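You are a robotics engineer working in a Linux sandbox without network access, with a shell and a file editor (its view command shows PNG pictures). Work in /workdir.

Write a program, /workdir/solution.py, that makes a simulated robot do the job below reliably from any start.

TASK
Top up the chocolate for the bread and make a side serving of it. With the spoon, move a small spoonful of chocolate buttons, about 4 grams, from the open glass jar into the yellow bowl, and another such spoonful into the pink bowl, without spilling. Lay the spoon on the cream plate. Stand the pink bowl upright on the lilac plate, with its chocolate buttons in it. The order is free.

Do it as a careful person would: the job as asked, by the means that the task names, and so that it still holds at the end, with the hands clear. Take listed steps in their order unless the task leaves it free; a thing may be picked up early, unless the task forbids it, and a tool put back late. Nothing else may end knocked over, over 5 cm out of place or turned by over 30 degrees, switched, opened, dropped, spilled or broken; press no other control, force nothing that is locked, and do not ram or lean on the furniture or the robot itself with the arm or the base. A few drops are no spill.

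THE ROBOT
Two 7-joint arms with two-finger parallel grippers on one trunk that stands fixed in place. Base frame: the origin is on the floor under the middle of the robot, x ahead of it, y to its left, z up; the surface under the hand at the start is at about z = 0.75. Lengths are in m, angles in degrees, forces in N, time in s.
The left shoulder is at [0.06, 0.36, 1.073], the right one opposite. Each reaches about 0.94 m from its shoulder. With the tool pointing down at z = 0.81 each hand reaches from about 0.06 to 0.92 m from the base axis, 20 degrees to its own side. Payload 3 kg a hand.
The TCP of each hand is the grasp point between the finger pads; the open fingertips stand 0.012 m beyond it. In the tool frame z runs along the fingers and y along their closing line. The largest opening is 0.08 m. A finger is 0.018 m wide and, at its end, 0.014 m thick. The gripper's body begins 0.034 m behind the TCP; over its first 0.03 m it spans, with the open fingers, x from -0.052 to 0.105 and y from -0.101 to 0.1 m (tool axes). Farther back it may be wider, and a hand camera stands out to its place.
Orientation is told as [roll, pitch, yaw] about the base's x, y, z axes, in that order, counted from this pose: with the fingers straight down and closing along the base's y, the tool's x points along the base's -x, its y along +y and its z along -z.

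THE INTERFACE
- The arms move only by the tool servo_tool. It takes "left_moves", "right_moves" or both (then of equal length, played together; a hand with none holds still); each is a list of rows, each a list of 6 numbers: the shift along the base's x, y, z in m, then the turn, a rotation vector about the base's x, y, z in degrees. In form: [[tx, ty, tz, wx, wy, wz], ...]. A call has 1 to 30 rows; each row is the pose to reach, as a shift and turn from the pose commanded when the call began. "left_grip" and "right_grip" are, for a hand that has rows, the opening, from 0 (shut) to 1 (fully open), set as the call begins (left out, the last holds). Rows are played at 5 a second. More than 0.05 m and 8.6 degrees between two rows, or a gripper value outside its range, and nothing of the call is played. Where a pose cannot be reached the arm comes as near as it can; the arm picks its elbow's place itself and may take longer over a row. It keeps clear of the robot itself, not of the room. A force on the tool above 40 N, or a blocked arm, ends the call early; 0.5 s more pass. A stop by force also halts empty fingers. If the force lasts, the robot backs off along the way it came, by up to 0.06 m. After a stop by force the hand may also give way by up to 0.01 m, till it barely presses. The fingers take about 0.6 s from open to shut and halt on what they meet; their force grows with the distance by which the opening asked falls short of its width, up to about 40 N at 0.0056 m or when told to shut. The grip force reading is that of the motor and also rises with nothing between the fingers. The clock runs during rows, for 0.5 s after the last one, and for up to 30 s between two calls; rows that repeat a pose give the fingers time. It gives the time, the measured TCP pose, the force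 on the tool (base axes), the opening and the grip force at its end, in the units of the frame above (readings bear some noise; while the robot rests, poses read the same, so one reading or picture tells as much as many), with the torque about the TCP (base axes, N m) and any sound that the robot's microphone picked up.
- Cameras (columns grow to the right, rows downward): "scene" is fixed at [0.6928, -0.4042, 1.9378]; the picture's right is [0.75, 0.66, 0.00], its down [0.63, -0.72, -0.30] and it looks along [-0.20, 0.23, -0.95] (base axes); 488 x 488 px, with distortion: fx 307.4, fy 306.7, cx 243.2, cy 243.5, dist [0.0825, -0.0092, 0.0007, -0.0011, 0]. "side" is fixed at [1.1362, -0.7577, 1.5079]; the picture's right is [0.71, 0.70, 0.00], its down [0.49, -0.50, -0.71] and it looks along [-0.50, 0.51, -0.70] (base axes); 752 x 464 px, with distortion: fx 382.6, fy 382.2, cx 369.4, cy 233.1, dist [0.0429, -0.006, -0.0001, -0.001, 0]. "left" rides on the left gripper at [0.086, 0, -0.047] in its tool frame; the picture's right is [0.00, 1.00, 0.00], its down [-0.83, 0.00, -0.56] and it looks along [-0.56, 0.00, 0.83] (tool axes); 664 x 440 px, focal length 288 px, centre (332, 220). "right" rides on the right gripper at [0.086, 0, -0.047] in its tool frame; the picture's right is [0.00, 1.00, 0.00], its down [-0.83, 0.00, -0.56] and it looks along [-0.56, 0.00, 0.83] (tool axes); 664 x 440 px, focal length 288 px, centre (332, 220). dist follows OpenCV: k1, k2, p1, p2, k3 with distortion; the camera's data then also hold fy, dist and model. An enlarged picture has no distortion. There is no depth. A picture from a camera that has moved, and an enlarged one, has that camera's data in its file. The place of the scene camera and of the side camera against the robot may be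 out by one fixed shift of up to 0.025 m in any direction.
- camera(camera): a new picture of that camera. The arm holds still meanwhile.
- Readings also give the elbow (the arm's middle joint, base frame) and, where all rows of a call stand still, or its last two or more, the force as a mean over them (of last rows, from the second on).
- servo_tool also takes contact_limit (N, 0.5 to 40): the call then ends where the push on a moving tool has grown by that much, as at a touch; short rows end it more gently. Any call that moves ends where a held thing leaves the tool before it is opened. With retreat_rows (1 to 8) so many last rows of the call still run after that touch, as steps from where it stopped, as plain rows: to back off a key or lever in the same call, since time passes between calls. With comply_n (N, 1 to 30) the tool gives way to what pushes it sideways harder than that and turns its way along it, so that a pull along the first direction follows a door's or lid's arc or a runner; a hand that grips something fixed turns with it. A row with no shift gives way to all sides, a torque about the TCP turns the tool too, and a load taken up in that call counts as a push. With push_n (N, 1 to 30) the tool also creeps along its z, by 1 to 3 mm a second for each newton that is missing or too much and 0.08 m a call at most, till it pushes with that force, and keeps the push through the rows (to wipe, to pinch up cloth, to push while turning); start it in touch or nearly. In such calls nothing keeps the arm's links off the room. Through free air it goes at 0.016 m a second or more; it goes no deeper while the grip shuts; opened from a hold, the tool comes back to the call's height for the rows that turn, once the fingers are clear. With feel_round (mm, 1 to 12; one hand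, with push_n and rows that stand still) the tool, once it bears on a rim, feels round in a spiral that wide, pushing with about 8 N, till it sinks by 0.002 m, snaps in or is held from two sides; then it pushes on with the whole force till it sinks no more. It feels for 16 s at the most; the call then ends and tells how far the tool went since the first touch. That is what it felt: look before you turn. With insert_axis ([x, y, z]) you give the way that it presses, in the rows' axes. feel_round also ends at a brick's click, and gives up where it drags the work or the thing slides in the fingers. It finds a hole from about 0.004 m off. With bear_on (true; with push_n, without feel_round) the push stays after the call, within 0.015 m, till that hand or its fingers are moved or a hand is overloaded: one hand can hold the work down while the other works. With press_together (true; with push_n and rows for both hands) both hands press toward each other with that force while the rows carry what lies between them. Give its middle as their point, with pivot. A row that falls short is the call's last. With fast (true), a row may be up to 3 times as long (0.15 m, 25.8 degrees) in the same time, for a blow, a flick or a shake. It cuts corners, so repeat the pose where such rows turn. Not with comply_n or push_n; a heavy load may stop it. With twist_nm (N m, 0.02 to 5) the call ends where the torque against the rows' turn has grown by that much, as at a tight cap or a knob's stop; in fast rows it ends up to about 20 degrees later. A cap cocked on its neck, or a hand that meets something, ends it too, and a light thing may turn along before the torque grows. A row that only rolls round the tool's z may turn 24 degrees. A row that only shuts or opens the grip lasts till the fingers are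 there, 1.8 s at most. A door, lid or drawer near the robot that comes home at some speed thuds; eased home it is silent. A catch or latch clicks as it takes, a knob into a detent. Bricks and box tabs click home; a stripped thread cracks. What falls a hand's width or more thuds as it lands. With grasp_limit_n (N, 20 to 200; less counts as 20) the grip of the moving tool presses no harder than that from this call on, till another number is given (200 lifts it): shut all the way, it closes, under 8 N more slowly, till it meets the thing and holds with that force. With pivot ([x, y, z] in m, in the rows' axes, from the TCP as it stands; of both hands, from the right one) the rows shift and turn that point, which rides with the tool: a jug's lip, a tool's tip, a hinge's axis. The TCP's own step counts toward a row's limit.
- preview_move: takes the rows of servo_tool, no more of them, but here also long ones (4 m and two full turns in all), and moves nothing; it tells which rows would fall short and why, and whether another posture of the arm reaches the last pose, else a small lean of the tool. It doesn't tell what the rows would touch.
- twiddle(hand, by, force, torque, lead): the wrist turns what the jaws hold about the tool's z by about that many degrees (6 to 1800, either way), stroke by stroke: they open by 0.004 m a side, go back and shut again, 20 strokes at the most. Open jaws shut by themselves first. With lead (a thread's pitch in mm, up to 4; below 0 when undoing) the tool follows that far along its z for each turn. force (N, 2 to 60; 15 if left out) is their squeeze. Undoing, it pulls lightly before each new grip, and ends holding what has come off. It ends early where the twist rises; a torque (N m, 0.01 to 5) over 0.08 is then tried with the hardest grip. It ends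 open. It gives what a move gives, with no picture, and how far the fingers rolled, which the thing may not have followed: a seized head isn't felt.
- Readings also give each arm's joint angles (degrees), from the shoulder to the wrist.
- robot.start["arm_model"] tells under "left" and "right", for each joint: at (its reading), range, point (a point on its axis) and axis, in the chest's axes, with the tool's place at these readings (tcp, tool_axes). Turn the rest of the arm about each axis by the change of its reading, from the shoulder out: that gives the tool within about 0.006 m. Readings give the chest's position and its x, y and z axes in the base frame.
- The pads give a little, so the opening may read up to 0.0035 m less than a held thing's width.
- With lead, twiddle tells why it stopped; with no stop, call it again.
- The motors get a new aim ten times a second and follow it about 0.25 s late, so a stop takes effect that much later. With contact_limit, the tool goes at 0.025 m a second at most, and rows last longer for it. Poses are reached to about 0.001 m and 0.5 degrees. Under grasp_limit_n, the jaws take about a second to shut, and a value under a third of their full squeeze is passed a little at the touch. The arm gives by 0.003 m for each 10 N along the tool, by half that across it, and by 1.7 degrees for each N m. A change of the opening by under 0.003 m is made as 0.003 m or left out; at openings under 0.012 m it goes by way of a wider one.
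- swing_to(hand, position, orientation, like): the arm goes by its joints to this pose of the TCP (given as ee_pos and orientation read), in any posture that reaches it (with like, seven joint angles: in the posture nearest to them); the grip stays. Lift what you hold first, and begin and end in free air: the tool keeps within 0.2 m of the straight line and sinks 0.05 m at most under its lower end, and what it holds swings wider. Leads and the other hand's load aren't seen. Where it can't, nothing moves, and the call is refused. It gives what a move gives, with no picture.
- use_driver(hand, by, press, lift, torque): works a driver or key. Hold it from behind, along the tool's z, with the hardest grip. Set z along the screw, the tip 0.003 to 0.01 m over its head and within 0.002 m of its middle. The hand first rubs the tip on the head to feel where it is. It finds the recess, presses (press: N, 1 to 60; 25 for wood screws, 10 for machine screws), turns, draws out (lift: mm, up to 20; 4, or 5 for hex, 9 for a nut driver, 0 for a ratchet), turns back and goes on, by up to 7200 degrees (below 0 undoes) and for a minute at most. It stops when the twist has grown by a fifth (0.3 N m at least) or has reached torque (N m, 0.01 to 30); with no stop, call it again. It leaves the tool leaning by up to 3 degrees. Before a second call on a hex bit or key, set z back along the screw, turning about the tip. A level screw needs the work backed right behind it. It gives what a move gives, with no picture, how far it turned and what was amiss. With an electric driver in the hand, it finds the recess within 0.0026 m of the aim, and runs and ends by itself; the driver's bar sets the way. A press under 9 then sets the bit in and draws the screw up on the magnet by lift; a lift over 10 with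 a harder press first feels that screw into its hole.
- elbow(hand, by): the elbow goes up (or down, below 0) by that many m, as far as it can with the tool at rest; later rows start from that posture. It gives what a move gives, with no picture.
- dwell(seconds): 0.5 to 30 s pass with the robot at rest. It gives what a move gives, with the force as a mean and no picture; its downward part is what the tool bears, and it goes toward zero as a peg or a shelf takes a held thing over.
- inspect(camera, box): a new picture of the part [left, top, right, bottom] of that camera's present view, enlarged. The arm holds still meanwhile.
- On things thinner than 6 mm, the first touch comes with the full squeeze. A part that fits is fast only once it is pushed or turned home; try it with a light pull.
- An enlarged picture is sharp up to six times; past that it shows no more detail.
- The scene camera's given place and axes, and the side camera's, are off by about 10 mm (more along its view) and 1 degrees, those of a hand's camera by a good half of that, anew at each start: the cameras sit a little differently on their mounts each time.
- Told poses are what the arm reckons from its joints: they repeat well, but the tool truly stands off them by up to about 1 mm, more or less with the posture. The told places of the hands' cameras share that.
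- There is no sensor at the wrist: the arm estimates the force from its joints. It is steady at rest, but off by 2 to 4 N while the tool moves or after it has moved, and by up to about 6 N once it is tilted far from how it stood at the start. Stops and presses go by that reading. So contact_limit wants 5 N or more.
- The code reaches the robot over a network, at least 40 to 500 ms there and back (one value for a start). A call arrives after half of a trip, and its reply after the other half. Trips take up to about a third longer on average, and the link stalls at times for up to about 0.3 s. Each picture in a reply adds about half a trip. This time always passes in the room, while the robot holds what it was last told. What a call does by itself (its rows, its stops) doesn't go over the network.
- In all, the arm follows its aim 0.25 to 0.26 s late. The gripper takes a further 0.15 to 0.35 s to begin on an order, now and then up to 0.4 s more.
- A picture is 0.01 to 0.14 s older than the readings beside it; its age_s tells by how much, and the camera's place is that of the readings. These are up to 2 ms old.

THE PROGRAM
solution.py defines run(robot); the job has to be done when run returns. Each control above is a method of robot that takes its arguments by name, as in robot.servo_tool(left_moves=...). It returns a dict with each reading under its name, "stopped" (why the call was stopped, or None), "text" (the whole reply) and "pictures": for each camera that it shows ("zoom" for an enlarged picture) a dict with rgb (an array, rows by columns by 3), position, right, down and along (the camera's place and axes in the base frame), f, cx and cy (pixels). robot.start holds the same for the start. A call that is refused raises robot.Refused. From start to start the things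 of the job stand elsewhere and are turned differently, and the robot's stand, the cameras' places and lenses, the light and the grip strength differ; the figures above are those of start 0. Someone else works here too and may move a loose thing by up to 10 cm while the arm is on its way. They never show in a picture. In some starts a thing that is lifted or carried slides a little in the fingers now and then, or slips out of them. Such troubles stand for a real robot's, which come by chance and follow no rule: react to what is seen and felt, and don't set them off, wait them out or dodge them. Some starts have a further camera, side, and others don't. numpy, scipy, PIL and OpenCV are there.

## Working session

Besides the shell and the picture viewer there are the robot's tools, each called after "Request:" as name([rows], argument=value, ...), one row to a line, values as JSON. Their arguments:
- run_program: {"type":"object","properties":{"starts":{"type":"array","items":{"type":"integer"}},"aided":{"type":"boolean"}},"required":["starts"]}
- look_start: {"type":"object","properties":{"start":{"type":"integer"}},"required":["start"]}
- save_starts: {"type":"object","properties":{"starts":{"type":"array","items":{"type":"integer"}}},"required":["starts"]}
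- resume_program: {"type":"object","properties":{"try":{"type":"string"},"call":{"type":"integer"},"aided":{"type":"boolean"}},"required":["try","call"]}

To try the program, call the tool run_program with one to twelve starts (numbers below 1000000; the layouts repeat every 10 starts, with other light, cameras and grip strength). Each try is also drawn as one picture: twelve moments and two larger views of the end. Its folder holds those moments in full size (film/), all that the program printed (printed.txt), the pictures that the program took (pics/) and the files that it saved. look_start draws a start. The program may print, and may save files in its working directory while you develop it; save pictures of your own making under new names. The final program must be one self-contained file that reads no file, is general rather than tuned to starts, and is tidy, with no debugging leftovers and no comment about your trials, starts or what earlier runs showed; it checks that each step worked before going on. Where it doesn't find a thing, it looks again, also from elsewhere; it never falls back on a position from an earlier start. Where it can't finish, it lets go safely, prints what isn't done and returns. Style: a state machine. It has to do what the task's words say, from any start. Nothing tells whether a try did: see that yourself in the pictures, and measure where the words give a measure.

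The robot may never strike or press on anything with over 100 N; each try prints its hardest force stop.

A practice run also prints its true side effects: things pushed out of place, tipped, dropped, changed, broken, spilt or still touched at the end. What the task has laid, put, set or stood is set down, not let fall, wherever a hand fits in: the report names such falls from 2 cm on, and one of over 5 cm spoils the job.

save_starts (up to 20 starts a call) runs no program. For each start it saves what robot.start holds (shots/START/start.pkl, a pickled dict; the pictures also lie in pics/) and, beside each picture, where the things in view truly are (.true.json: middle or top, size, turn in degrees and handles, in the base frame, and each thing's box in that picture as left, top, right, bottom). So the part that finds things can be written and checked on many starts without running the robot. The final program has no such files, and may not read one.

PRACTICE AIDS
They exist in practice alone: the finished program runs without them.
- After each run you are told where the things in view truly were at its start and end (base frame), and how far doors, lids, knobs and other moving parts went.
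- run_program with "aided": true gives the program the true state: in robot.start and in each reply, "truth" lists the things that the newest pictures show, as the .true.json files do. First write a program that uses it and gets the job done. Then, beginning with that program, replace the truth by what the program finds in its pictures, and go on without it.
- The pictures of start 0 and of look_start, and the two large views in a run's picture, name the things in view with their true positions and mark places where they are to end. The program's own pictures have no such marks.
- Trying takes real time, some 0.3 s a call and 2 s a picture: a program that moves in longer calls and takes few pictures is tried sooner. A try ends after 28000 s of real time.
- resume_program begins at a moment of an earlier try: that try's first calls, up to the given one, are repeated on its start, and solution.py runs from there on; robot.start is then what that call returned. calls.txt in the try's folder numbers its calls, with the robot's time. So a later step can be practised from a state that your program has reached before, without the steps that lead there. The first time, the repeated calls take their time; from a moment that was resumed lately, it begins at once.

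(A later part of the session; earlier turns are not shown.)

```bash
cd /workdir && cat src/g_arm.py src/h_count.py src/i_find.py
```

```text
def box_points(low, high, spacing=0.02):
    """Points all over the faces of a box."""
    lines = [np.linspace(a, b, 2 + int(abs(b - a) / spacing)) for a, b in zip(low, high)]
    points = np.stack(np.meshgrid(*lines), -1).reshape(-1, 3)
    return points[np.any(np.isclose(points, low) | np.isclose(points, high), axis=1)]


HAND_BOXES = [((-0.034, -0.102, -0.125), (0.034, 0.102, -0.034)), ((0.034, -0.03, -0.075), (0.106, 0.03, -0.034))]
HAND_POINTS = np.concatenate([box_points(*box) for box in HAND_BOXES])
JOINT_ROOM = 3.0
ARM_GAP = 0.06
Route = namedtuple("Route", "start over goal joints postures")


def finger_boxes(gap, pad=0.0):
    for side in (1, -1):
        yield (-0.010 - pad, side * (gap / 2 - pad), -0.010), (0.010 + pad, side * (gap / 2 + 0.015 + pad), 0.012 + pad)
        yield (-0.011 - pad, side * (gap / 2 - pad), -0.036), (0.011 + pad, side * (gap / 2 + 0.027 + pad), -0.010 + pad)


class Arm:
    """One arm: its readings, its moves and its camera."""

    def __init__(self, rig, side):
        self.rig, self.robot, self.side = rig, rig.robot, side
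        self.chain = Chain(self.robot.start["arm_model"][side], np.array(self.robot.start["chest position"]))
        self.rest = pose([0.36, 1.45 * self.chain.shoulder[1], 1.12], TOOL_DOWN)
        self.lens = View(self.robot.start["pictures"][side])
        self.mount, self.white = np.zeros(6), self.lens.white
        self.load, self.laden = np.zeros((0, 3)), False

    @property
    def other(self):
        return self.rig.right if self is self.rig.left else self.rig.left

    @property
    def pose(self):
        reading = self.rig.reading
        axes = Rotation.from_euler("xyz", reading[self.side + "_orientation"], degrees=True).as_matrix()
        return pose(reading[self.side + "_ee_pos"], axes @ TOOL_DOWN)

    @property
    def joints(self):
        return np.array(self.rig.reading[self.side + "_joint angles"], float)

    @property
    def gap(self):
        return float(self.rig.reading[self.side + "_finger_gap"])

    def at(self, goal, distance, angle):
        off = apart(self.pose, goal)
        return off[0] <= distance and off[1] <= angle

    def shape(self, joints, whole=True):
        """Balls (middles and radii) that fill the arm; unless whole, without the fingers and their load."""
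        tool, points, _ = self.chain.forward(joints)
        parts = [HAND_POINTS]
        if whole:
            parts += [self.load] + [box_corners(*box) for box in finger_boxes(self.gap)]
        hand = place(tool, np.concatenate(parts))
        bends = [points[0], points[2], points[3], points[4], place(tool, [0, 0, -0.21])]
        links = np.concatenate([np.linspace(a, b, 6) for a, b in zip(bends, bends[1:])]
                               + [place(tool, [[0, 0, -0.16], [0, 0, -0.26]])])
        return np.r_[hand, links], np.r_[np.zeros(len(hand)), np.full(len(links), 0.06)]

    def clearance(self, joints, whole=True):
        """The least distance to the table and the things on it."""
        return self.rig.room.clearance(*self.shape(joints, whole))

    def elbow_room(self, postures, their_posture=None):
        """The least distance to the other arm, in the posture given or as it stands now."""
        theirs, their_radii = self.other.shape(self.other.joints if their_posture is None else their_posture)
        return min((cdist(mine, theirs) - radii[:, None] - their_radii).min() for mine, radii in map(self.shape, postures))

    def posture(self, goal, margin=0.02, whole=True):
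        """A posture at the goal that has room in the joints and is clear of the things, or None."""
        joints = self.chain.posture(goal)
        if joints is None or self.chain.room(joints) < JOINT_ROOM or self.clearance(joints, whole) < margin:
            return None
        return joints

    def ease(self, joints, way, margin=0.005, whole=False):
        """The least room in the joints on a way from the given posture; below 0 where the way is barred."""
        postures = self.chain.follow(joints, way)
        if postures is None or min(self.clearance(posture, whole) for posture in postures) < margin:
            return -1.0
        return min(map(self.chain.room, postures))

    def make_room(self, postures):
        """Send the other arm to rest if it is in the way of these postures."""
        if self.elbow_room(postures) < ARM_GAP:
            self.other.park()

    def send(self, way, opening=None, **options):
        """Go through the poses, a row each, as far as the arm gets; tells why it was stopped, or None."""
        if opening is not None:
            options[self.side + "_grip"] = float(np.clip(opening / 0.08, 0, 1))
        way = through([self.pose] + list(way), 0.045, 8.0)
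        for part in np.array_split(np.arange(len(way)), int(np.ceil(len(way) / 30))):
            now = self.pose
            options[self.side + "_moves"] = [
                np.r_[way[k][:3, 3] - now[:3, 3], turn_between(now[:3, :3], way[k][:3, :3])].tolist() for k in part]
            stopped = self.rig.note(self.robot.servo_tool(**options))["stopped"]
            if stopped or not self.at(way[part[-1]], 0.01, 5.0):
                return stopped
        return None

    def play(self, way, opening=None, **options):
        """Go through the poses and make sure that the last one is reached."""
        postures = self.chain.follow(self.joints, way[::2] + way[-1:])
        if postures is not None:
            self.make_room(postures)
        stopped = self.send(way, opening, **options)
        if not stopped and self.at(way[-1], 0.01, 5.0) and not self.at(way[-1], 0.0015, 1.0):
            stopped = self.send(way[-1:] * 2, **options)
        if stopped:
            raise Trouble(f"the {self.side} arm was stopped: {stopped}")
        if not self.at(way[-1], 0.004, 2.5):
            raise ShortOfGoal(f"the {self.side} arm fell short")

    def move(self, goal, step=0.03, angle=6.0, **options):
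        self.play(between(self.pose, goal, step, angle), **options)

    def grip(self, opening, **options):
        self.send([self.pose] * 5, opening, **options)

    def raised(self, goal, height):
        """The goal, lifted where need be till the hand and its load are that high over the table."""
        lowest = place(goal, np.r_[HAND_POINTS, self.load, [[0, 0.06, 0.012], [0, -0.06, 0.012]]])[:, 2].min()
        return shifted(goal, UP * max(0.0, self.rig.room.table + height - lowest))

    def route(self, goal, joints):
        """A way to the goal in the given posture: up into free air, across by the joints and down; or None."""
        for height in (0.16, 0.22, 0.30):
            start, over = self.raised(self.pose, height), self.raised(goal, height)
            rise = self.chain.follow(self.joints, between(self.pose, start))
            fall = self.chain.follow(joints, between(goal, over))
            if fall is None:
                return None
            if rise is None:
                start, rise = self.pose, [self.joints]
            across = list(np.linspace(rise[-1], fall[-1], 12))
            if min(map(self.clearance, across)) > min(0.035, self.clearance(rise[-1]) - 0.002):
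                return Route(start, over, goal, fall[-1], rise + across + fall)
        return None

    def travel(self, route, careful=True):
        """Go a route; if careful, the other arm is sent to rest where it is in the way."""
        if route is None:
            raise Trouble(f"the {self.side} arm has no free way")
        if self.at(route.goal, 0.001, 1.0):
            return
        if careful:
            self.make_room(route.postures)
        if not self.at(route.start, 0.002, 2.0):
            self.send(between(self.pose, route.start))
        if not self.swing(route.over, route.joints):
            if careful:
                self.other.park()
            if not (careful and self.swing(route.over, route.joints)):
                self.move(route.over)
        if not self.at(route.goal, 0.002, 2.0):
            self.move(route.goal)

    def swing(self, goal, joints):
        """Go to the goal by the joints; tells whether the robot found a way."""
        angles = Rotation.from_matrix(goal[:3, :3] @ TOOL_DOWN).as_euler("xyz", degrees=True)
        try:
            reply = self.robot.swing_to(hand=self.side, position=goal[:3, 3].tolist(), orientation=angles.tolist(),
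                                        like=joints.tolist())
        except self.robot.Refused:
            return False
        if self.rig.note(reply)["stopped"]:
            raise Trouble(f"the {self.side} arm was stopped: {reply['stopped']}")
        return True

    def park(self):
        if self.laden:
            raise ShortOfGoal(f"the {self.side} arm is in the way")
        self.travel(self.route(self.rest, self.chain.posture(self.rest)), careful=False)

    def go(self, goals, beside=()):
        """Go to the first of the poses that is easy to get to, and tell whether there was one.

        beside holds postures that the other arm has or will have; it then stays where it is.
        """
        beside = list(beside) + [self.other.joints] * self.other.laden
        for goal in goals:
            joints = self.posture(goal, 0.03)
            if joints is None or self.chain.room(joints) < 10:
                continue
            if any(self.elbow_room([joints], theirs) < ARM_GAP + 0.01 for theirs in beside):
                continue
            route = self.route(goal, joints)
            if route and not (beside and self.elbow_room(route.postures) < ARM_GAP):
                try:
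                    self.travel(route, careful=not beside)
                    return True
                except ShortOfGoal:
                    continue
        return False

    def aim(self, target, sights, beside=()):
        """Point the camera at a target by the first of the sights (distance, heading, dip) that can be had."""
        return self.go((camera_pose(target, *sight, roll) for sight in sights for roll in (0, -60, 60, -120, 120, 180)),
                       beside)

    def hover(self, goal, joints, over):
        """Go to a pose from which a straight way leads to the goal, to be reached in the given posture."""
        self.travel(self.route(over, self.chain.follow(joints, between(goal, over))[-1]))

    def look(self, point=None, radius=0.0):
        """A picture from the hand's camera; with a point, an enlarged one of what lies round it."""
        if point is None:
            picture = self.robot.camera(camera=self.side)["pictures"][self.side]
        else:
            lens = self.lens
            local = (point - place(self.pose, CAMERA_AT)) @ self.pose[:3, :3] @ CAMERA_AXES - self.mount[:3]
            local = local @ cv2.Rodrigues(self.mount[3:])[0]
            half = lens.size / 2 * np.clip(radius * lens.focal[0] / local[2] / (lens.size[1] / 2), 1 / 6, 1)
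            middle = np.clip(local[:2] / local[2] * lens.focal + lens.middle, half, lens.size - half)
            box = np.round(np.r_[middle - half, middle + half]).astype(int).tolist()
            picture = self.robot.inspect(camera=self.side, box=box)["pictures"]["zoom"]
        view = View(picture, self.mount, self.white)
        for arm in (self, self.other):
            for box in list(finger_boxes(arm.gap, 0.005 if arm is self else 0.003)) + (HAND_BOXES if arm is not self else []):
                view.hide(place(arm.pose, box_corners(*box)))
        view.hide(place(self.pose, self.load))
        if point is None:
            for middle, radius in zip(*self.other.shape(self.other.joints)):
                if radius:
                    view.hide(middle + 0.8 * radius * box_corners([-1] * 3, [1] * 3))
            self.rig.room.note_ground(view)
        return view


GROUND_CELL = 0.005
GROUND = level_grid(WORK_LOW, WORK_HIGH, GROUND_CELL, NOMINAL_TABLE)
CLUTTER_HEIGHT = 0.038


class Room:
    """What is known of the table, the round things on it, the spoon while it lies, and where the table is bare."""

    def __init__(self):
        self.table, self.things, self.spoon = NOMINAL_TABLE, {}, None
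        self.bare = np.zeros(GROUND.shape[:2], bool)
        self.to_clutter = np.zeros(GROUND.shape[:2])

    def note_ground(self, view):
        """Note where a view shows the table, or one of the known things on it."""
        bright, red, blue = view.tints()
        plain = (np.abs(red - 0.03) < 0.12) & (np.abs(blue + 0.05) < 0.14) & (bright > -0.75)
        share, seen = view.sample(plain.astype(np.float32), GROUND)
        self.bare |= seen & (share > 0.9) & (np.linalg.norm(GROUND - view.at, axis=2) < 2.2 * (view.at[2] - self.table))
        known = [(centre, KINDS[name].radius + 0.02) for name, centre in self.things.items()]
        if self.spoon is not None:
            known += [(point, 0.02) for point in place(self.spoon, SPOON_POINTS)]
        for centre, radius in known:
            self.bare |= np.linalg.norm(GROUND[..., :2] - centre[:2], axis=2) < radius
        self.to_clutter = GROUND_CELL * ndimage.distance_transform_edt(ndimage.binary_opening(self.bare, disc(5)))

    def clearance(self, points, radii=0.0, but=()):
        """The least distance of balls to the table and to what is on it, leaving out the things named."""
        gaps = points[:, 2] - self.table
        cells = (points[:, :2] - WORK_LOW).T / GROUND_CELL
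        out = ndimage.map_coordinates(self.to_clutter, cells, order=0, mode="nearest") - GROUND_CELL
        bodies = [(out, gaps - CLUTTER_HEIGHT)]
        for name, centre in self.things.items():
            if name not in but:
                bodies.append((np.linalg.norm(points[:, :2] - centre[:2], axis=1) - KINDS[name].radius - 0.0015,
                               points[:, 2] - centre[2] - KINDS[name].height - 0.0015))
        for out, over in bodies:
            outside = np.hypot(np.maximum(out, 0), np.maximum(over, 0))
            gaps = np.minimum(gaps, outside + np.minimum(np.maximum(out, over), 0))
        if self.spoon is not None and "spoon" not in but:
            gaps = np.minimum(gaps, cdist(points, place(self.spoon, SPOON_POINTS)).min(axis=1) - 0.008)
        return float((gaps - radii).min())

    def on_table(self, points):
        """Whether all points are surely over the table, as they lie between things that stand on it."""
        rims = [centre + KINDS[name].patch * flat(angle) for name, centre in self.things.items() for angle in range(0, 360, 45)]
        return np.all(Delaunay(np.array(rims)[:, :2]).find_simplex(points[..., :2]) >= 0, axis=-1)

    def lying(self, middle, heading):
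        """The spoon's pose flat on the table."""
        return pose(np.r_[middle[:2], self.table], turn("z", heading))

    def resting(self, middle, heading):
        """The pose in which the spoon comes to rest at a place, on the table or the dishes that stand there."""
        along = np.linspace(-0.09, 0.092, 92)
        heights = np.full(len(along), self.table)
        for name, centre in self.things.items():
            if name != "jar":
                radii = np.linalg.norm((middle + np.outer(along, flat(heading)) - centre)[:, :2], axis=1)
                heights = np.maximum(heights, centre[2] + np.interp(radii, *SECTIONS[name.split()[1]], right=-1.0))
        pitches = np.arange(-30.0, 30.1, 0.25)
        slopes = np.tan(np.radians(pitches))
        lifts = (heights - spoon_section(along)[2] + np.outer(slopes, along)).max(axis=1)
        best = np.argmin(lifts - slopes * SPOON_BALANCE)
        return pose(np.r_[middle[:2], lifts[best]], turn("z", heading) @ turn("y", pitches[best]))


class Rig:
    """The robot, its newest readings and the room round it."""

    def __init__(self, robot):
        self.robot, self.reading, self.room = robot, dict(robot.start), Room()
        self.left, self.right = Arm(self, "left"), Arm(self, "right")

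    def note(self, reply):
        self.reading.update(reply)
        return reply


BUTTON_RADIUS = 0.005


def chocolate(view):
    """How much each pixel looks like a button itself; its mirror images in steel are darker and richer."""
    red, green, blue = np.moveaxis(np.log(cv2.GaussianBlur(view.relative(), (0, 0), 1.0) + 0.02), -1, 0)
    warmth = red - blue
    brown = np.clip((warmth - 0.15) / 0.1, 0, 1) * np.clip((red - green - 0.1) / 0.08, 0, 1)
    return (brown * np.clip((1.08 - warmth) / 0.15, 0, 1) * (red > -2.0) * (green < -0.45)).astype(np.float32)


def button_places():
    """Where the middle of a button on the spoon may be, and how unlikely each place is."""
    x, y, over = np.mgrid[38:98, -20:21, 2:16] / 1000
    width, edge, under = spoon_section(x)
    inside = np.abs(y) < width + 0.002
    z = under + (edge - under) * np.minimum((y / (width + 1e-4)) ** 2, 1) + over
    return np.c_[x[inside], y[inside], z[inside]], 0.002 * (1000 * over[inside] - 6) ** 2


def find_buttons(views, spoon):
    """The middles of the buttons on the spoon: discs are laid out till they explain the chocolate in all views."""
    places, unlikely = button_places()
    cell, layers = 0.0004, []
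    button = disc(0.86 * BUTTON_RADIUS / cell).astype(np.float32)
    for view in views:
        shrink = view.metres_per_pixel(place(spoon, SPOON_HOLLOW)) / cell
        mask = cv2.resize(chocolate(view), None, fx=shrink, fy=shrink, interpolation=cv2.INTER_AREA)
        mask = cv2.morphologyEx(cv2.morphologyEx(mask, cv2.MORPH_OPEN, disc(2.3)), cv2.MORPH_CLOSE, disc(2.3))
        spots = np.round((view.project(place(spoon, places)) + 0.5) * shrink - 0.5).astype(int)
        layers.append((mask, np.clip(spots, 0, np.array(mask.shape[::-1]) - 1)))

    def best_beside(others):
        gain = -unlikely
        for mask, spots in layers:
            unexplained = mask.copy()
            for other in others:
                cv2.circle(unexplained, spots[other].tolist(), round(1.04 * BUTTON_RADIUS / cell), 0.0, -1)
            worth = cv2.filter2D(unexplained - 0.6 * (1 - mask), -1, button / button.sum())
            gain = gain + worth[spots[:, 1], spots[:, 0]] / len(layers)
        if others:
            gain[cdist(places, places[others]).min(axis=1) < 1.3 * BUTTON_RADIUS] = -1.0
        return int(gain.argmax()), float(gain.max())

    found = []
    while len(found) < 12:
        new, gain = best_beside(found)
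        if gain < 0.03:
            break
        found.append(new)
        for k in range(len(found)):
            found[k] = best_beside(found[:k] + found[k + 1:])[0]
    return places[found]


OVERVIEWS = [("left", 0.55, 0.24), ("right", 0.62, -0.28), ("right", 0.80, -0.35), ("left", 0.72, 0.35),
             ("left", 0.50, 0.00), ("right", 0.42, -0.25), ("left", 0.40, 0.40), ("right", 0.72, -0.02)]
SPOON_ON_TABLE = (0.005, 0.005, 0.0005, 1.0, 0.5, 3.0)


class Finder:
    """Finds and measures things with the hands' cameras, and notes them in the room."""

    def __init__(self, rig):
        self.rig, self.room = rig, rig.room
        self.ruled_out = {name: [] for name in KINDS}

    def go_and_see(self, target, distance, aside=0.0):
        """Bring a free hand's camera over a point; gives the arm that got there, or None."""
        for arm in sorted((self.rig.left, self.rig.right), key=lambda arm: span(arm.chain.shoulder, target)):
            azimuth = bearing(target - arm.chain.shoulder) + aside
            if not arm.laden and arm.aim(target, [(distance, azimuth + by, dip) for dip in (85, 72, 60) for by in (0, -40, 40)]):
                return arm
        return None

    def overviews(self, near=None):
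        """Wide views of the table, one after another, beginning near a place."""
        stands = OVERVIEWS if near is None else sorted(OVERVIEWS, key=lambda stand: span(stand[1:], near))
        for side, x, y in stands:
            arm = getattr(self.rig, side)
            if not arm.laden and arm.aim(np.array([x, y, self.room.table]), [(0.52, 0, 80), (0.52, 0, 65), (0.45, 0, 55)]):
                yield arm.look()

    def search(self, names, near=None):
        """Look over the table till each of the things is seen, and note their rough places."""
        best = {name: (0.0, None) for name in names}
        for view in self.overviews(near):
            for name in names:
                if name == "spoon":
                    found, score = spot_spoon(view, self.room.table)
                else:
                    found, score = spot_round(view, name, self.room.table, avoid=self.ruled_out[name])
                if found is not None:
                    pixel = view.project(found[:3, 3] if name == "spoon" else found)
                    score -= 0.25 * np.abs((pixel - view.middle) / view.middle).max() ** 2
                    best[name] = max(best[name], (score, found), key=lambda entry: entry[0])
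            if min(score for score, _ in best.values()) > 0.7:
                break
        for name, (score, found) in best.items():
            if score < 0.35:
                raise Trouble(f"the {name} is not to be seen")
            if name == "spoon":
                self.room.spoon = found
            else:
                self.room.things[name] = found

    def measure(self, arm, name):
        """Measure a round thing's rim from where the camera is now, note its place, and tell whether that worked."""
        view, near = arm.look(), self.room.things[name]
        rough, score = spot_round(view, name, near[2], near - 0.06, near + 0.06, self.ruled_out[name])
        if score < 0.35:
            return False
        rims = [trace_rim(view, name, rough, 0.016)]
        if rims[0].support < 0.6 and span(near, rough) < 0.03:
            rims.append(trace_rim(view, name, near, 0.006))
        rim = max(rims, key=lambda rim: rim.support)
        sure = rim.support > 0.3 and abs(rim.radius - KINDS[name].radius) < 0.003
        if sure or span(near, rough) > 0.03:
            self.room.things[name] = rim.centre if sure else rough
        return sure

    def locate(self, name):
        """Measure a round thing from above; where it isn't found, search for it and try again."""
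        for attempt in range(6):
            near = self.room.things[name]
            arm = self.go_and_see(near + UP * KINDS[name].height, 0.24 + 0.06 * (attempt % 2), 50 * (attempt % 2))
            if arm and self.measure(arm, name):
                if span(near, self.room.things[name]) < 0.05:
                    return self.room.things[name]
            elif attempt % 2:
                self.ruled_out[name] = [near] if attempt == 3 else []
                self.search([name], near)
        raise Trouble(f"the {name} can't be measured")

    def calibrate(self, arm, name):
        """Work out how the camera sits on the hand, from views of one rim from several sides."""
        for _ in range(3):
            near, rims = self.room.things[name], []
            azimuth, used = bearing(near - arm.chain.shoulder), []
            for distance, aside, dip in ((0.16, 0.0, 88), (0.16, 0.07, 88), (0.2, -0.1, 88), (0.16, -0.07, 88), (0.19, 0.05, 62)):
                turns = sorted(range(-180, 180, 20), key=lambda by: abs(by) / 10 - min([abs(wrap(by - old)) for old in used] + [100]))
                rim_middle = near + UP * KINDS[name].height
                if not arm.go(camera_pose(rim_middle + flat(azimuth + by + 90) * aside, distance, azimuth + by, dip) for by in turns):
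                    continue
                used.append(bearing(arm.pose[:3, 1]) - 90 - azimuth)
                view = arm.look()
                rough, score = spot_round(view, name, near[2], near - 0.03, near + 0.03)
                rim = trace_rim(view, name, rough, 0.016, 0.004)
                if score > 0.35 and rim.support > 0.3:
                    rims.append(rim)
                    near = rim.centre if len(rims) == 1 else near
            if len(rims) >= 3:
                mount, centre, misfit = fit_mount(rims, name, near)
                if misfit < 0.0012:
                    arm.mount, self.room.things[name] = mount, np.r_[centre[:2], self.room.table]
                    return
            self.ruled_out[name] = [] if rims else [near]
            self.search([name], near)
        raise Trouble(f"the {arm.side} camera can't be set up")

    def measure_spoon(self, arm):
        """Measure the lying spoon from where the camera is now, note its pose, and tell whether that worked."""
        room, near = self.room, self.room.spoon[:3, 3]
        rough, score = spot_spoon(arm.look(), room.table, near - 0.05, near + 0.05)
        guesses = [room.spoon] + [rough] * (score > 0.5)
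        view, fits = arm.look(guesses[-1][:3, 3], 0.11), []
        for guess in guesses:
            for settle in (room.lying, room.resting):
                start = settle(guess[:3, 3], bearing(guess[:3, 0]))
                if settle == room.lying or start[2, 3] > room.table + 0.002:
                    spoon, score = fit_spoon([view], start, SPOON_ON_TABLE)
                    fits.append((score, settle(spoon[:3, 3], bearing(spoon[:3, 0]))))
        score, spoon = max(fits, key=lambda fit: fit[0])
        if score > 0.14:
            room.spoon = spoon
        return score > 0.14

    def locate_spoon(self):
        """Measure the lying spoon from above; where it isn't found, search for it and try again."""
        for attempt in range(5):
            near = self.room.spoon[:3, 3]
            arm = self.go_and_see(near, 0.27 + 0.05 * (attempt % 2), 50 * (attempt % 2))
            if arm and self.measure_spoon(arm):
                return self.room.spoon
            self.search(["spoon"], near)
        raise Trouble("the spoon can't be measured")
```

```bash
cd /workdir && cat src/k_spoonwork.py
```

```text
FINGER_END = 0.012
SHOW_HEADING = -75.0
SHOW_PLACES = [(0.53, 0.07), (0.58, 0.14), (0.50, -0.02)]
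Grasp = namedtuple("Grasp", "along flip")
SCOOPING_GRASP = Grasp(-0.035, 0)
ALL_GRASPS = [Grasp(along, flip) for along in (-0.035, -0.005, 0.061, -0.06) for flip in (0, 180)]


def grasp_pose(grasp):
    """The tool's pose in the spoon's frame."""
    height = max(FINGER_END + 0.0008, spoon_section(grasp.along)[1] + 0.005)
    return pose([grasp.along, 0.0, height], turn("z", grasp.flip) @ TOOL_DOWN)


def spoon_at(tip, heading, pitch):
    """The spoon's pose with its tip at a point, pointing along a heading and pitch degrees down."""
    axes = turn("z", heading) @ turn("y", pitch)
    return pose(tip - axes @ SPOON_TIP, axes)


def least_pitch(forward, height, margin):
    """The least pitch at which the spoon, its tip that far past the jar's axis and that high, clears the rim."""
    rim = np.array([JAR_WALL / 2 - KINDS["jar"].radius, KINDS["jar"].height])
    along = np.linspace(SPOON_SHAPE[0, 0], SPOON_HOLLOW[0], 80)
    under = np.c_[along, 0 * along, spoon_section(along)[2]] - SPOON_TIP
    for pitch in np.arange(0.0, 90.0, 0.5):
        points = (under @ turn("y", pitch).T)[:, ::2] + [forward, height]
        if np.linalg.norm(np.maximum(points - rim, 0), axis=1).min() > margin:
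            return pitch
    return 90.0


# A stroke is a list of steps: how far the tip is past a vessel's axis, how high it is, and the spoon's pitch.
OVER_VESSEL = (0.13, 0.20, 0.0)
TO_JAR = [(0.025, 0.15, 0.0), (0.02, 0.135, 4.0)]
INTO_JAR = [(0.015, 0.115, 15.0), (0.01, 0.09, 35.0), (0.005, 0.07, 52.0), (-0.005, 0.055, 74.0)]
OUT_OF_JAR = [(0.035, 0.13, 5.0), (0.03, 0.14, -5.0), (0.03, 0.16, -18.0), (0.03, 0.16, -18.0), (0.03, 0.16, 0.0)]
TO_BOWL = [(0.025, 0.15, 0.0), (0.02, 0.08, 0.0)]
INTO_BOWL = [(0.015, 0.05, 12.0), (0.005, 0.03, 26.0)]


def digging_stroke(depth, reach):
    """Down behind the heap, forward to the far wall, and up along that."""
    stroke = [(-0.005, height, 74.0) for height in np.linspace(0.045, depth, 7)]
    stroke += [(forward, height, least_pitch(forward, height, 0.004) + 4)
               for forward, height in zip(np.linspace(-0.003, reach, 12), np.linspace(depth, depth + 0.002, 12))]
    return stroke + [(reach, height, least_pitch(reach, height, 0.012))
                     for height in np.linspace(depth + 0.005, 0.125, 18)]


def tipping_stroke(height, pitch):
    """Tip the spoon out low in a vessel, jog it, and bring it up again."""
    jog = [(0.0, height, pitch), (0.0, height, pitch), (0.0, height + 0.012, pitch)]
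    return jog * 2 + [(0.0, height + 0.02, 72.0), (0.005, height + 0.06, 45.0), (0.025, 0.15, 0.0)]


class Spoon:
    """Handles the spoon; hold is its pose in the frame of the tool that has it."""

    def __init__(self, rig, finder):
        self.rig, self.room, self.finder = rig, rig.room, finder
        self.arm, self.grasp, self.hold = None, None, None
        self.tipped_into = None

    @property
    def pose(self):
        return self.arm.pose @ self.hold

    @property
    def gripped(self):
        width = 2 * spoon_section(self.grasp.along)[0]
        return max(0.002, width - 0.01) < self.arm.gap < width + 0.006

    def tool(self, spoon):
        return spoon @ np.linalg.inv(self.hold)

    def slippage(self):
        """How far the spoon has gone in the fingers: m along itself, degrees of roll, and degrees tip down."""
        slip = grasp_pose(self.grasp) @ self.hold
        roll, pitch, _ = turn_between(np.eye(3), slip[:3, :3])
        return place(slip, [self.grasp.along, 0.0, 0.007])[0] - self.grasp.along, roll, pitch

    def note_hold(self, hold):
        self.hold, self.arm.load = hold, place(hold, SPOON_POINTS - 0.004 * UP)

    def check_grip(self):
        if not self.gripped:
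            raise Trouble("the spoon is not in the fingers")

    def let_go(self):
        """Open the fingers, note about where the spoon is left, and lift the hand clear."""
        arm, spoon = self.arm, self.pose
        arm.grip(arm.gap + 0.02)
        self.room.spoon = self.room.resting(spoon[:3, 3], bearing(spoon[:3, 0]))
        self.arm, arm.load, arm.laden = None, np.zeros((0, 3)), False
        arm.send(between(arm.pose, arm.raised(arm.pose, 0.09), 0.015))
        arm.grip(0.08)

    def low_posture(self, arm, goal, room=JOINT_ROOM):
        """The posture at a pose near the table that can be reached from straight above, or None."""
        joints = arm.posture(goal, 0.001, whole=False)
        if joints is None or arm.ease(joints, between(goal, shifted(goal, 0.17 * UP)), 0.0) < room:
            return None
        return joints

    def can_take(self, arm, grasp, spoon, room=JOINT_ROOM):
        goal = spoon @ grasp_pose(grasp)
        return self.low_posture(arm, goal, room) is not None

    def pick(self, arm, grasp):
        """Take the spoon from where it lies; tells whether it was still there."""
        goal = self.room.spoon @ grasp_pose(grasp)
        arm.hover(goal, self.low_posture(arm, goal), shifted(goal, 0.07 * UP))
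        if not self.finder.measure_spoon(arm):
            return False
        spoon = self.room.spoon
        moved, turned = apart(goal, spoon @ grasp_pose(grasp))
        if moved > 0.01 or turned > 6:
            return False
        goal = spoon @ grasp_pose(grasp)
        arm.move(shifted(goal, 0.03 * UP), opening=2 * spoon_section(grasp.along)[0] + 0.026)
        arm.move(shifted(goal, 0.004 * UP), 0.008, contact_limit=8)
        if goal[2, 3] - self.room.table < FINGER_END + 0.002:
            arm.send(between(arm.pose, shifted(goal, -0.008 * UP), 0.0005), contact_limit=6)
            spoon = shifted(spoon, UP * (arm.pose[2, 3] - FINGER_END - spoon[2, 3]))
            goal = spoon @ grasp_pose(grasp)
            arm.send([shifted(goal, 0.002 * UP)])
        arm.send([goal])
        arm.grip(0.0)
        arm.grip(0.0)
        hold = np.linalg.inv(arm.pose) @ spoon
        hold[1, 3] = 0.0
        self.arm, self.grasp, self.room.spoon = arm, grasp, None
        self.note_hold(hold)
        self.check_grip()
        arm.move(shifted(arm.pose, 0.03 * UP), 0.006)
        arm.move(arm.raised(arm.pose, 0.15), 0.02)
        self.check_grip()
        return True

    def laying_pose(self, spoon):
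        """The tool's pose from which the spoon is left in the given one; it leans to make up for some slippage."""
        grasp, (roll, pitch) = grasp_pose(self.grasp), np.clip(self.slippage()[1:], [-7.0, 0.0], [7.0, 12.0])
        leaning = pose(grasp[:3, 3], turn("x", -roll) @ turn("y", -pitch) @ grasp[:3, :3])
        return shifted(spoon @ leaning, UP * (0.0015 + abs(roll) / 4000 + pitch / 6000))

    def lay(self, spoon, plate=None):
        """Bring the spoon down to a resting pose and let go; tells whether its plate, if any, was still there."""
        arm, goal = self.arm, self.laying_pose(spoon)
        arm.hover(goal, self.low_posture(arm, goal), shifted(goal, 0.09 * UP))
        self.check_grip()
        for height, step in ((0.045, 0.015), (0.006, 0.005), (0.0, 0.0008)):
            touched = arm.send(between(arm.pose, shifted(goal, height * UP), step), contact_limit=7)
            self.check_grip()
            if not arm.at(shifted(goal, height * UP), 0.008 if touched else 0.004, 3.0):
                raise Trouble("the spoon met something on its way down")
            if plate and height and has_moved(arm.look(), plate, self.room.things[plate]):
                arm.move(arm.raised(arm.pose, 0.15), 0.015)
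                return False
        self.let_go()
        return True

    def place_on(self, plate, arm, grasp):
        """A resting pose on a plate to which an arm can bring the spoon by a grasp, or None."""
        centre, options = self.room.things[plate], []
        for heading in range(0, 360, 15):
            spoon = self.room.resting(centre - 0.02 * flat(heading), heading)
            holding = arm is self.arm and grasp == self.grasp
            joints = self.low_posture(arm, self.laying_pose(spoon) if holding else spoon @ grasp_pose(grasp))
            free = self.room.clearance(place(spoon, SPOON_POINTS) + 0.01 * UP, but=(plate, "spoon"))
            if joints is not None and free > 0.015:
                options.append((min(arm.chain.room(joints), 15) + 500 * min(arm.clearance(joints, False), 0.03), heading, spoon))
        return max(options)[2] if options else None

    def free_place(self, takers):
        """A pose on bare table to lay the spoon in, where one of the takers (arm and grasp) gets it well; or None."""
        places = [self.room.lying(middle, heading) for heading in range(0, 360, 30)
                  for middle in level_grid(WORK_LOW, WORK_HIGH, 0.03, 0.0).reshape(-1, 3)]
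        spots = np.array([place(spoon, SPOON_POINTS) for spoon in places])
        places = [spoon for spoon, sure in zip(places, self.room.on_table(spots)) if sure]
        places.sort(key=lambda spoon: max(span(spoon[:3, 3], arm.chain.shoulder) for arm in (self.arm, takers[0][0])) * 0.5
                    + span(spoon[:3, 3], self.pose[:3, 3]))
        for margin, room in ((0.035, 10.0), (0.02, 5.0)):
            for spoon in places:
                goal = self.laying_pose(spoon)
                if (self.room.clearance(place(spoon, SPOON_POINTS) * [1, 1, 0] + UP * (self.room.table + margin + 0.001)) > margin
                        and self.room.clearance(place(goal, HAND_POINTS)) > margin - 0.015
                        and self.low_posture(self.arm, goal) is not None
                        and any(self.can_take(arm, grasp, spoon, room) for arm, grasp in takers)):
                    return spoon
        return None

    def poses(self, stroke, centre, heading):
        """The tool's poses for a stroke at a vessel."""
        return [self.tool(spoon_at(centre + flat(heading) * forward + UP * height, heading, pitch))
                for forward, height, pitch in stroke]

    def ease(self, way):
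        """The least room in the joints on a way that begins where carry would bring the tool."""
        arm = self.arm
        joints, start = (arm.joints, arm.pose) if arm.laden else (arm.posture(way[0]), way[0])
        return -1.0 if joints is None else arm.ease(joints, through([start] + way, 0.04, 12.0), 0.001)

    def carry(self, goal):
        """Bring the tool to a pose; a laden spoon isn't tipped on the way."""
        if self.arm.laden:
            self.arm.move(goal, 0.02, 5.0)
        else:
            self.arm.travel(self.arm.route(goal, self.arm.posture(goal)))
        self.check_grip()

    def withdraw(self):
        """Bring the spoon straight up out of whatever it is in, and level it there."""
        tip, heading = place(self.pose, SPOON_TIP), bearing(self.pose[:3, 1]) - 90
        rise = UP * max(0.0, self.room.table + 0.15 - tip[2])
        way = [self.arm.pose, shifted(self.arm.pose, rise), self.tool(spoon_at(tip + rise, heading, 0.0))]
        self.arm.send(through(way, 0.015, 4.0))

    def approach(self, name, stroke):
        """Bring the spoon over a vessel, measure that, and give a heading along which the stroke can be made."""
        for attempt in range(6):
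            centre = self.room.things[name]
            headings, eases = sorted(range(-180, 180, 15), key=lambda heading: abs(wrap(heading - SHOW_HEADING))), []
            for heading in headings:
                eases.append(min(self.ease(self.poses([OVER_VESSEL] + stroke, centre, heading)), 15.0))
                if eases[-1] == 15.0:
                    break
            if max(eases) < JOINT_ROOM:
                raise Trouble(f"the spoon can't get into the {name}")
            heading = headings[np.argmax(eases)]
            self.carry(self.poses([OVER_VESSEL], centre, heading)[0])
            found = self.finder.measure(self.arm, name)
            if span(centre, self.room.things[name]) < 0.015:
                if found:
                    return heading
                self.finder.search([name], centre)
        raise Trouble(f"the {name} can't be measured")

    def work(self, name, *stages):
        """Make a stroke at a vessel; between its stages the other hand's camera checks that the vessel is there."""
        arm, eye = self.arm, self.arm.other
        stroke = [step for stage in stages for step in stage]
        heading = self.approach(name, stroke[::2] + stroke[-1:])
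        centre = self.room.things[name]
        postures = arm.chain.follow(arm.joints, through([arm.pose] + self.poses(stroke, centre, heading), 0.06, 20.0)) or []
        sights = [(distance, heading + 180 + side, dip) for distance, dip in ((0.3, 50), (0.38, 45), (0.45, 40))
                  for side in (60, -60, 30, -30, 90, -90, 0)]
        watching = eye.aim(centre + 0.03 * UP, sights, beside=[arm.joints] + postures[::3])
        arm.laden = True
        for stage in stages:
            if watching and stage is not stages[0] and has_moved(eye.look(), name, centre):
                raise Trouble(f"the {name} has been moved")
            self.tipped_into = name if stage is stages[-1] else None
            arm.play(through([arm.pose] + self.poses(stage, centre, heading), 0.02, 4.5))
            self.check_grip()

    def scoop(self, depth, reach):
        """Tip what is on the spoon back into the jar and take a new spoonful, no deeper than the hand clears the rim."""
        for depth in np.arange(depth, 0.03, 0.001):
            way = self.poses(digging_stroke(depth, reach), self.room.things["jar"], SHOW_HEADING)
            if min(self.room.clearance(place(tool, HAND_POINTS)) for tool in way) > 0.002:
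                break
        self.work("jar", TO_JAR, INTO_JAR + digging_stroke(depth, reach) + OUT_OF_JAR)

    def pour(self, name, pitch):
        """Tip what is on the spoon into a vessel."""
        if name == "jar":
            self.work(name, TO_JAR, INTO_JAR + tipping_stroke(0.055, pitch))
        else:
            self.work(name, TO_BOWL, INTO_BOWL, [(0.0, 0.028, 45.0)] + tipping_stroke(0.028, pitch))

    def show(self):
        """Hold the spoon level between the arms."""
        goals = [self.tool(spoon_at([x, y, self.room.table + 0.17] + 0.03 * flat(heading), heading, 0.0))
                 for x, y in SHOW_PLACES for heading in SHOW_HEADING + np.array([0, -25, 25])]
        goal = next((goal for goal in goals if self.ease([goal]) > JOINT_ROOM), None)
        if goal is None:
            raise Trouble("the spoon can't be held up to the camera")
        self.carry(goal)

    def view(self, side, dip):
        """A close view of the spoon by the other hand, from side degrees off its tip; or None."""
        eye, heading = self.arm.other, bearing(self.pose[:3, 0]) + 180 + side
        sights = [(distance, heading + by, dip - lower) for lower, by in ((0, 0), (5, 0), (5, -0.25 * side), (10, 0))
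                  for distance in (0.28, 0.34)]
        if not eye.aim(place(self.pose, SPOON_HOLLOW), sights, beside=[self.arm.joints]):
            return None
        return eye.look(place(self.pose, [0.045, 0.0, 0.01]), 0.05)

    def inspect(self):
        """Measure how the spoon sits in the fingers and count the buttons on it; None where it isn't made out."""
        for spread in (1.0, 2.5, 2.5):
            self.show()
            views = [view for view in (self.view(*sight) for sight in ((-65, 62), (0, 72), (65, 62))) if view]
            self.check_grip()
            if len(views) < 2:
                raise Trouble("the spoon can't be looked at")
            spoon, score = fit_spoon(views, self.pose, spread * np.array([0.003, 0.001, 0.002, 2.0, 5.0, 1.0]),
                                     np.array([-0.04, 0.0, 0.005]), OUTLINE[:, 0] > -0.02)
            if score > 0.2:
                moved = span(place(spoon, SPOON_TIP), place(self.pose, SPOON_TIP)) + abs(spoon[2, 0]) * 0.13
                self.note_hold(np.linalg.inv(self.arm.pose) @ spoon)
                if moved < 0.025:
                    count = len(find_buttons(views, spoon))
                    self.arm.laden = count > 0
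                    return count
        return None
```

```bash
cd /workdir && cat src/m_bowl.py src/p_job.py src/z_run.py
```

```text
BOWL_POINTS = np.array([radius * flat(angle) + UP * height for angle in range(0, 360, 20)
                        for radius, height in ((0.024, 0.0), (0.042, 0.008), (0.055, 0.025), (0.062, 0.051))])


def rim_grasp(azimuth, flip):
    """The tool's pose, from the bowl's foot, with the fingers along both sides of its wall."""
    spin = turn("z", azimuth)
    return pose(spin @ [0.055, 0.0, 0.035], spin @ turn("y", 15.5) @ turn("z", 90 + flip) @ TOOL_DOWN)


class Bowl:
    """Handles the pink bowl; hold is its pose in the frame of the tool that has it."""

    def __init__(self, rig, finder):
        self.rig, self.room, self.finder = rig, rig.room, finder
        self.arm, self.hold = None, None

    @property
    def pose(self):
        return self.arm.pose @ self.hold

    @property
    def gripped(self):
        return 0.0012 < self.arm.gap < 0.008

    def check_grip(self):
        if not self.gripped:
            raise Trouble("the pink bowl is not in the fingers")

    def let_go(self):
        """Open the fingers, note about where the bowl is left, and draw the hand back."""
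        arm, foot = self.arm, self.pose[:3, 3]
        arm.grip(0.02)
        on_plate = span(foot, self.room.things["lilac plate"]) < 0.04
        self.room.things["pink bowl"] = np.r_[foot[:2], self.room.table + PLATE_FLOOR * on_plate]
        self.arm, arm.load, arm.laden = None, np.zeros((0, 3)), False
        arm.send(between(arm.pose, shifted(arm.pose, -0.06 * arm.pose[:3, 2]), 0.01))
        arm.grip(0.08)

    def way(self, arm, joints, bowl, hold, foot):
        """The tool's poses that carry the bowl upright, and no higher than need be, to over a place; or None."""
        tool, heading = np.linalg.inv(hold), bearing(bowl[:3, 0])
        body = np.r_[BOWL_POINTS, place(tool, HAND_POINTS)]
        for height in (0.035, 0.065, 0.13):
            options = []
            for by in sorted(range(-120, 121, 20), key=abs):
                start = pose(np.r_[bowl[:2, 3], self.room.table + height], bowl[:3, :3])
                end = pose(np.r_[foot[:2], start[2, 3]], turn("z", heading + by))
                down = pose(foot, end[:3, :3])
                free = self.room.clearance(place(down @ tool, HAND_POINTS), but=("pink bowl",))
                if free < 0.005 or any(self.room.clearance(place(step, body), but=("pink bowl",)) < 0.012
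                                       for step in between(start, end)):
                    continue
                ease = arm.ease(joints, [step @ tool for step in through([bowl, start, end, down], 0.05, 12.0)], 0.0)
                if ease > JOINT_ROOM:
                    options.append((min(ease, 15.0) + 500 * min(free, 0.02) - abs(by) / 100, by, [start @ tool, end @ tool]))
                    if options[-1][0] > 23.0:
                        break
            if options:
                return max(options)[2]
        return None

    def choose_grasp(self, foot):
        """An arm, its grasp and its posture by which the bowl can be taken and brought to a place."""
        bowl, options = pose(self.room.things["pink bowl"]), []
        for arm in (self.rig.right, self.rig.left):
            for grasp in (rim_grasp(azimuth, flip) for azimuth in range(0, 360, 20) for flip in (0, 180)):
                goal = bowl @ grasp
                fingers = np.concatenate([box_corners(*box) for box in finger_boxes(0.03)])
                free = self.room.clearance(place(goal, np.r_[HAND_POINTS, fingers]), but=("pink bowl",))
                joints = arm.posture(goal, 0.004, whole=False) if free > 0.004 else None
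                ease = -1.0 if joints is None else arm.ease(joints, between(goal, shifted(goal, 0.17 * UP)), 0.0)
                if ease > JOINT_ROOM:
                    options.append((min(ease, 20.0) + 1000 * min(free, 0.015) + 30 * (arm is self.rig.right), arm, grasp, joints))
        for _, arm, grasp, joints in sorted(options, key=lambda option: -option[0]):
            if self.way(arm, joints, bowl, np.linalg.inv(grasp), foot):
                return arm, grasp, joints
        raise Trouble("the pink bowl can't be brought to the lilac plate")

    def pick(self, foot):
        """Take the bowl by its rim, to bring it to a place; tells whether it was still there."""
        arm, grasp, joints = self.choose_grasp(foot)
        centre = self.room.things["pink bowl"]
        goal = pose(centre) @ grasp
        arm.hover(goal, joints, shifted(goal, 0.07 * UP))
        if has_moved(arm.look(), "pink bowl", centre):
            return False
        arm.move(shifted(goal, -0.04 * goal[:3, 2]), 0.015, opening=0.03)
        if has_moved(arm.look(), "pink bowl", centre):
            return False
        arm.move(goal, 0.004, contact_limit=7)
        arm.grip(0.0)
        arm.grip(0.0)
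        self.arm, self.hold = arm, np.linalg.inv(grasp)
        arm.load, arm.laden = place(self.hold, BOWL_POINTS), True
        del self.room.things["pink bowl"]
        self.check_grip()
        arm.move(shifted(goal, 0.02 * UP), 0.004)
        self.check_grip()
        return True

    def stand(self, foot, plate=None):
        """Carry the bowl to a place and set it down; tells whether the plate there, if any, was still there."""
        arm = self.arm
        way = self.way(arm, arm.joints, self.pose, self.hold, foot)
        if way is None:
            raise Trouble("there is no free way for the pink bowl")
        arm.move(way[0], 0.008)
        arm.move(way[1], 0.015, 4.0)
        for height in (self.pose[2, 3] - foot[2], 0.014):
            arm.move(shifted(arm.pose, UP * (foot[2] + height - self.pose[2, 3])), 0.005, contact_limit=8)
            self.check_grip()
            if plate and has_moved(arm.look(), plate, self.room.things[plate]):
                return False
        self.set_down(0.022)
        return True

    def set_down(self, by):
        """Lower the bowl till it touches, by so far at the most, and let go."""
        touched = self.arm.send(between(self.arm.pose, shifted(self.arm.pose, -by * UP), 0.0006), contact_limit=6)
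        if not touched:
            raise Trouble("the pink bowl touched nothing")
        self.let_go()

    def look_for(self, plate):
        """Hold the bowl aside, so that the camera sees round the plate's old place, and measure the plate."""
        arm = self.arm
        arm.move(shifted(arm.pose, UP * (self.room.table + 0.13 - self.pose[2, 3])), 0.01)
        for _ in range(3):
            centre = self.room.things[plate]
            shift = (centre - place(arm.pose, CAMERA_AT)) * [1, 1, 0]
            arm.send(between(arm.pose, shifted(arm.pose, shift), 0.015))
            self.check_grip()
            if self.finder.measure(arm, plate):
                return
            if span(centre, self.room.things[plate]) < 0.015:
                self.finder.search([plate], centre)


BUTTON_GRAMS = 0.7
SERVING = (5, 6)
MOST_SCOOPS = 30
MOST_STEPS = 160
MOST_TROUBLES = 14


class Job:
    """The state machine: each state does one step, checks it and gives the next state."""

    def __init__(self, robot):
        self.rig = Rig(robot)
        self.room, self.finder = self.rig.room, Finder(self.rig)
        self.spoon, self.bowl = Spoon(self.rig, self.finder), Bowl(self.rig, self.finder)
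        self.surveyed = self.spoon_laid = self.bowl_stood = self.checked = False
        self.served = {"yellow bowl": 0, "pink bowl": 0}
        self.on_spoon, self.tippings = 0, 0
        self.scoops, self.misses, self.depth = 0, 0, 0.0145
        self.failed_grasps = []

    def run(self):
        state, troubles = self.choose, 0
        for _ in range(MOST_STEPS):
            try:
                state = state()
            except (Trouble, self.rig.robot.Refused) as trouble:
                print(f"{state.__name__}: {trouble}")
                state, troubles = self.recover, troubles + 1
            if state is None or troubles > MOST_TROUBLES:
                break
        self.finish()

    @property
    def short_bowl(self):
        """The bowl that is to get buttons next, or None."""
        short = [name for name, count in self.served.items() if count < SERVING[0]]
        return short[0] if short and self.scoops < MOST_SCOOPS else None

    def choose(self):
        if not self.surveyed:
            return self.survey
        if self.bowl.arm:
            return self.stand_bowl
        if self.spoon.arm:
            if self.spoon.arm.laden or (self.short_bowl and (self.spoon.arm, self.spoon.grasp) in self.takers()):
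                return self.inspect
            return self.shift_spoon if self.short_bowl else self.lay_spoon
        if not self.spoon_laid:
            return self.fetch_spoon
        if not self.bowl_stood:
            return self.fetch_bowl
        return None if self.checked else self.check

    def survey(self):
        self.finder.search(list(KINDS) + ["spoon"])
        self.finder.calibrate(self.rig.left, "jar")
        self.finder.calibrate(self.rig.right, "pink bowl")
        for name in ("yellow bowl", "lilac plate", "cream plate"):
            self.finder.locate(name)
        self.surveyed = True
        return self.choose

    def takers(self):
        """The arms and grasps by which the spoon's next task can be done."""
        if self.short_bowl:
            return [(self.rig.left, SCOOPING_GRASP)]
        return [(arm, grasp) for arm in (self.rig.right, self.rig.left) for grasp in ALL_GRASPS[:2]
                if self.spoon.place_on("cream plate", arm, grasp) is not None]

    def fetch_spoon(self):
        spoon = self.finder.locate_spoon()
        options = self.takers() + [(arm, grasp) for grasp in ALL_GRASPS for arm in (self.rig.left, self.rig.right)]
        for arm, grasp in options:
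            failures = sum(old == (arm, grasp) and span(where, spoon[:3, 3]) < 0.01 for old, where in self.failed_grasps)
            if failures < 2 and self.spoon.can_take(arm, grasp, spoon):
                self.failed_grasps.append(((arm, grasp), spoon[:3, 3]))
                if self.spoon.pick(arm, grasp):
                    self.failed_grasps.clear()
                return self.choose
        raise Trouble("the spoon lies where no hand can take it")

    def shift_spoon(self):
        """Lay the spoon on the table, to be taken anew."""
        spoon = self.spoon.free_place(self.takers())
        if spoon is None:
            raise Trouble("there is no free place for the spoon")
        self.spoon.lay(spoon)
        return self.choose

    def note_count(self, count):
        """Note how many buttons are on the spoon; those gone since it was tipped into a bowl are in that."""
        if self.spoon.tipped_into in self.served:
            self.served[self.spoon.tipped_into] += max(0, self.on_spoon - count)
        self.on_spoon, self.spoon.tipped_into = count, None

    def inspect(self):
        count = self.spoon.inspect()
        if count is None:
            self.note_count(0)
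            return self.empty_spoon if self.spoon.arm.laden and not self.tippings else self.shift_spoon
        self.note_count(count)
        slide, roll, pitch = np.abs(self.spoon.slippage())
        if self.short_bowl and count and self.tippings < 3 and roll < 12 and pitch < 30 and self.fits(count):
            return self.pour
        if self.short_bowl and slide < 0.012 and roll < 3.5 and pitch < 17:
            return self.scoop
        if count and self.tippings < 3:
            return self.empty_spoon
        self.spoon.arm.laden = False
        return self.shift_spoon if self.short_bowl else self.lay_spoon

    def fits(self, count):
        """Whether this spoonful will do; after many that didn't, a serving is made up in parts."""
        total = self.served[self.short_bowl] + count
        return total <= SERVING[1] and (total >= SERVING[0] or self.misses >= 10)

    def scoop(self):
        if self.misses and self.on_spoon:
            lack = np.mean(SERVING) - self.served[self.short_bowl] - self.on_spoon
            self.depth = np.clip(self.depth - 0.0006 * lack, 0.010, 0.024)
        self.misses, self.tippings = self.misses + 1, 0
        self.spoon.scoop(self.depth, 0.040)
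        self.scoops += 1
        return self.inspect

    def pour(self):
        self.spoon.pour(self.short_bowl, 80.0 + 8.0 * self.tippings)
        self.misses, self.tippings = 0, self.tippings + 1
        return self.inspect

    def empty_spoon(self):
        self.tippings += 1
        self.spoon.pour("jar", 77.0 + 8.0 * self.tippings)
        return self.inspect

    def spoon_on_plate(self):
        """Look whether the spoon lies on the cream plate."""
        plate, spoon = self.finder.locate("cream plate"), self.finder.locate_spoon()
        return span(plate, spoon[:3, 3]) < 0.04 and span(plate, place(spoon, SPOON_HOLLOW)) < 0.065

    def lay_spoon(self):
        self.finder.locate("cream plate")
        spoon = self.spoon.place_on("cream plate", self.spoon.arm, self.spoon.grasp)
        if spoon is None:
            return self.shift_spoon
        if self.spoon.lay(spoon, "cream plate"):
            self.spoon_laid = self.spoon_on_plate()
        return self.choose

    def fetch_bowl(self):
        plate = self.finder.locate("lilac plate")
        self.finder.locate("pink bowl")
        self.bowl.pick(plate + UP * PLATE_FLOOR)
        return self.choose

    def bowl_on_plate(self):
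        """Look whether the pink bowl stands upright with the lilac plate showing all round it."""
        bowl = self.finder.locate("pink bowl")
        arm = self.finder.go_and_see(bowl + UP * KINDS["pink bowl"].height, 0.36)
        if arm is None:
            raise Trouble("the pink bowl can't be looked at")
        view = arm.look()
        ring = np.array([[radius * flat(angle) for radius in np.arange(0.05, 0.1, 0.002)] for angle in range(0, 360, 10)])
        lilac, _ = view.sample(colour_mask(view, "lilac plate").astype(np.float32), ring + np.r_[bowl[:2], self.room.table + 0.017])
        self.ring = (lilac.sum(axis=1) > 0.7).mean()
        return self.ring > 0.45

    def stand_bowl(self):
        if self.bowl.stand(self.room.things["lilac plate"] + UP * PLATE_FLOOR, "lilac plate"):
            self.bowl_stood = self.bowl_on_plate()
        else:
            self.bowl.look_for("lilac plate")
        return self.choose

    def check(self):
        self.spoon_laid = self.checked = self.spoon_on_plate()
        return self.choose

    def recover(self):
        """Bring the hands into free air, and forget what they have lost."""
        for handler in (self.spoon, self.bowl):
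            if handler.arm:
                handler.arm.grip(0.0)
                if not handler.gripped:
                    handler.let_go()
        if self.spoon.arm:
            self.spoon.withdraw()
        else:
            self.note_count(0)
        for arm in (self.rig.left, self.rig.right):
            if arm not in (self.spoon.arm, self.bowl.arm):
                arm.send(between(arm.pose, arm.raised(arm.pose, 0.13), 0.015))
                arm.grip(0.08)
        return self.choose

    def put_down(self):
        """Leave what the hands still hold on the table."""
        if self.bowl.arm:
            self.bowl.set_down(self.bowl.pose[2, 3] - self.room.table + 0.008)
        if self.spoon.arm:
            spoon = self.spoon.free_place([(self.spoon.arm, self.spoon.grasp)])
            if spoon is not None:
                self.spoon.lay(spoon)

    def finish(self):
        for step in (self.put_down, self.rig.left.park, self.rig.right.park):
            try:
                step()
            except (Trouble, self.rig.robot.Refused) as trouble:
                print(f"finish: {trouble}")
        for name, count in self.served.items():
            print(f"{'Done' if count >= SERVING[0] else 'Not done'}: the {name} got about {count * BUTTON_GRAMS:.1f} g")
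        print(f"{'Done' if self.spoon_laid else 'Not done'}: laying the spoon on the cream plate")
        print(f"{'Done' if self.bowl_stood else 'Not done'}: standing the pink bowl on the lilac plate")


def run(robot):
    Job(robot).run()
```

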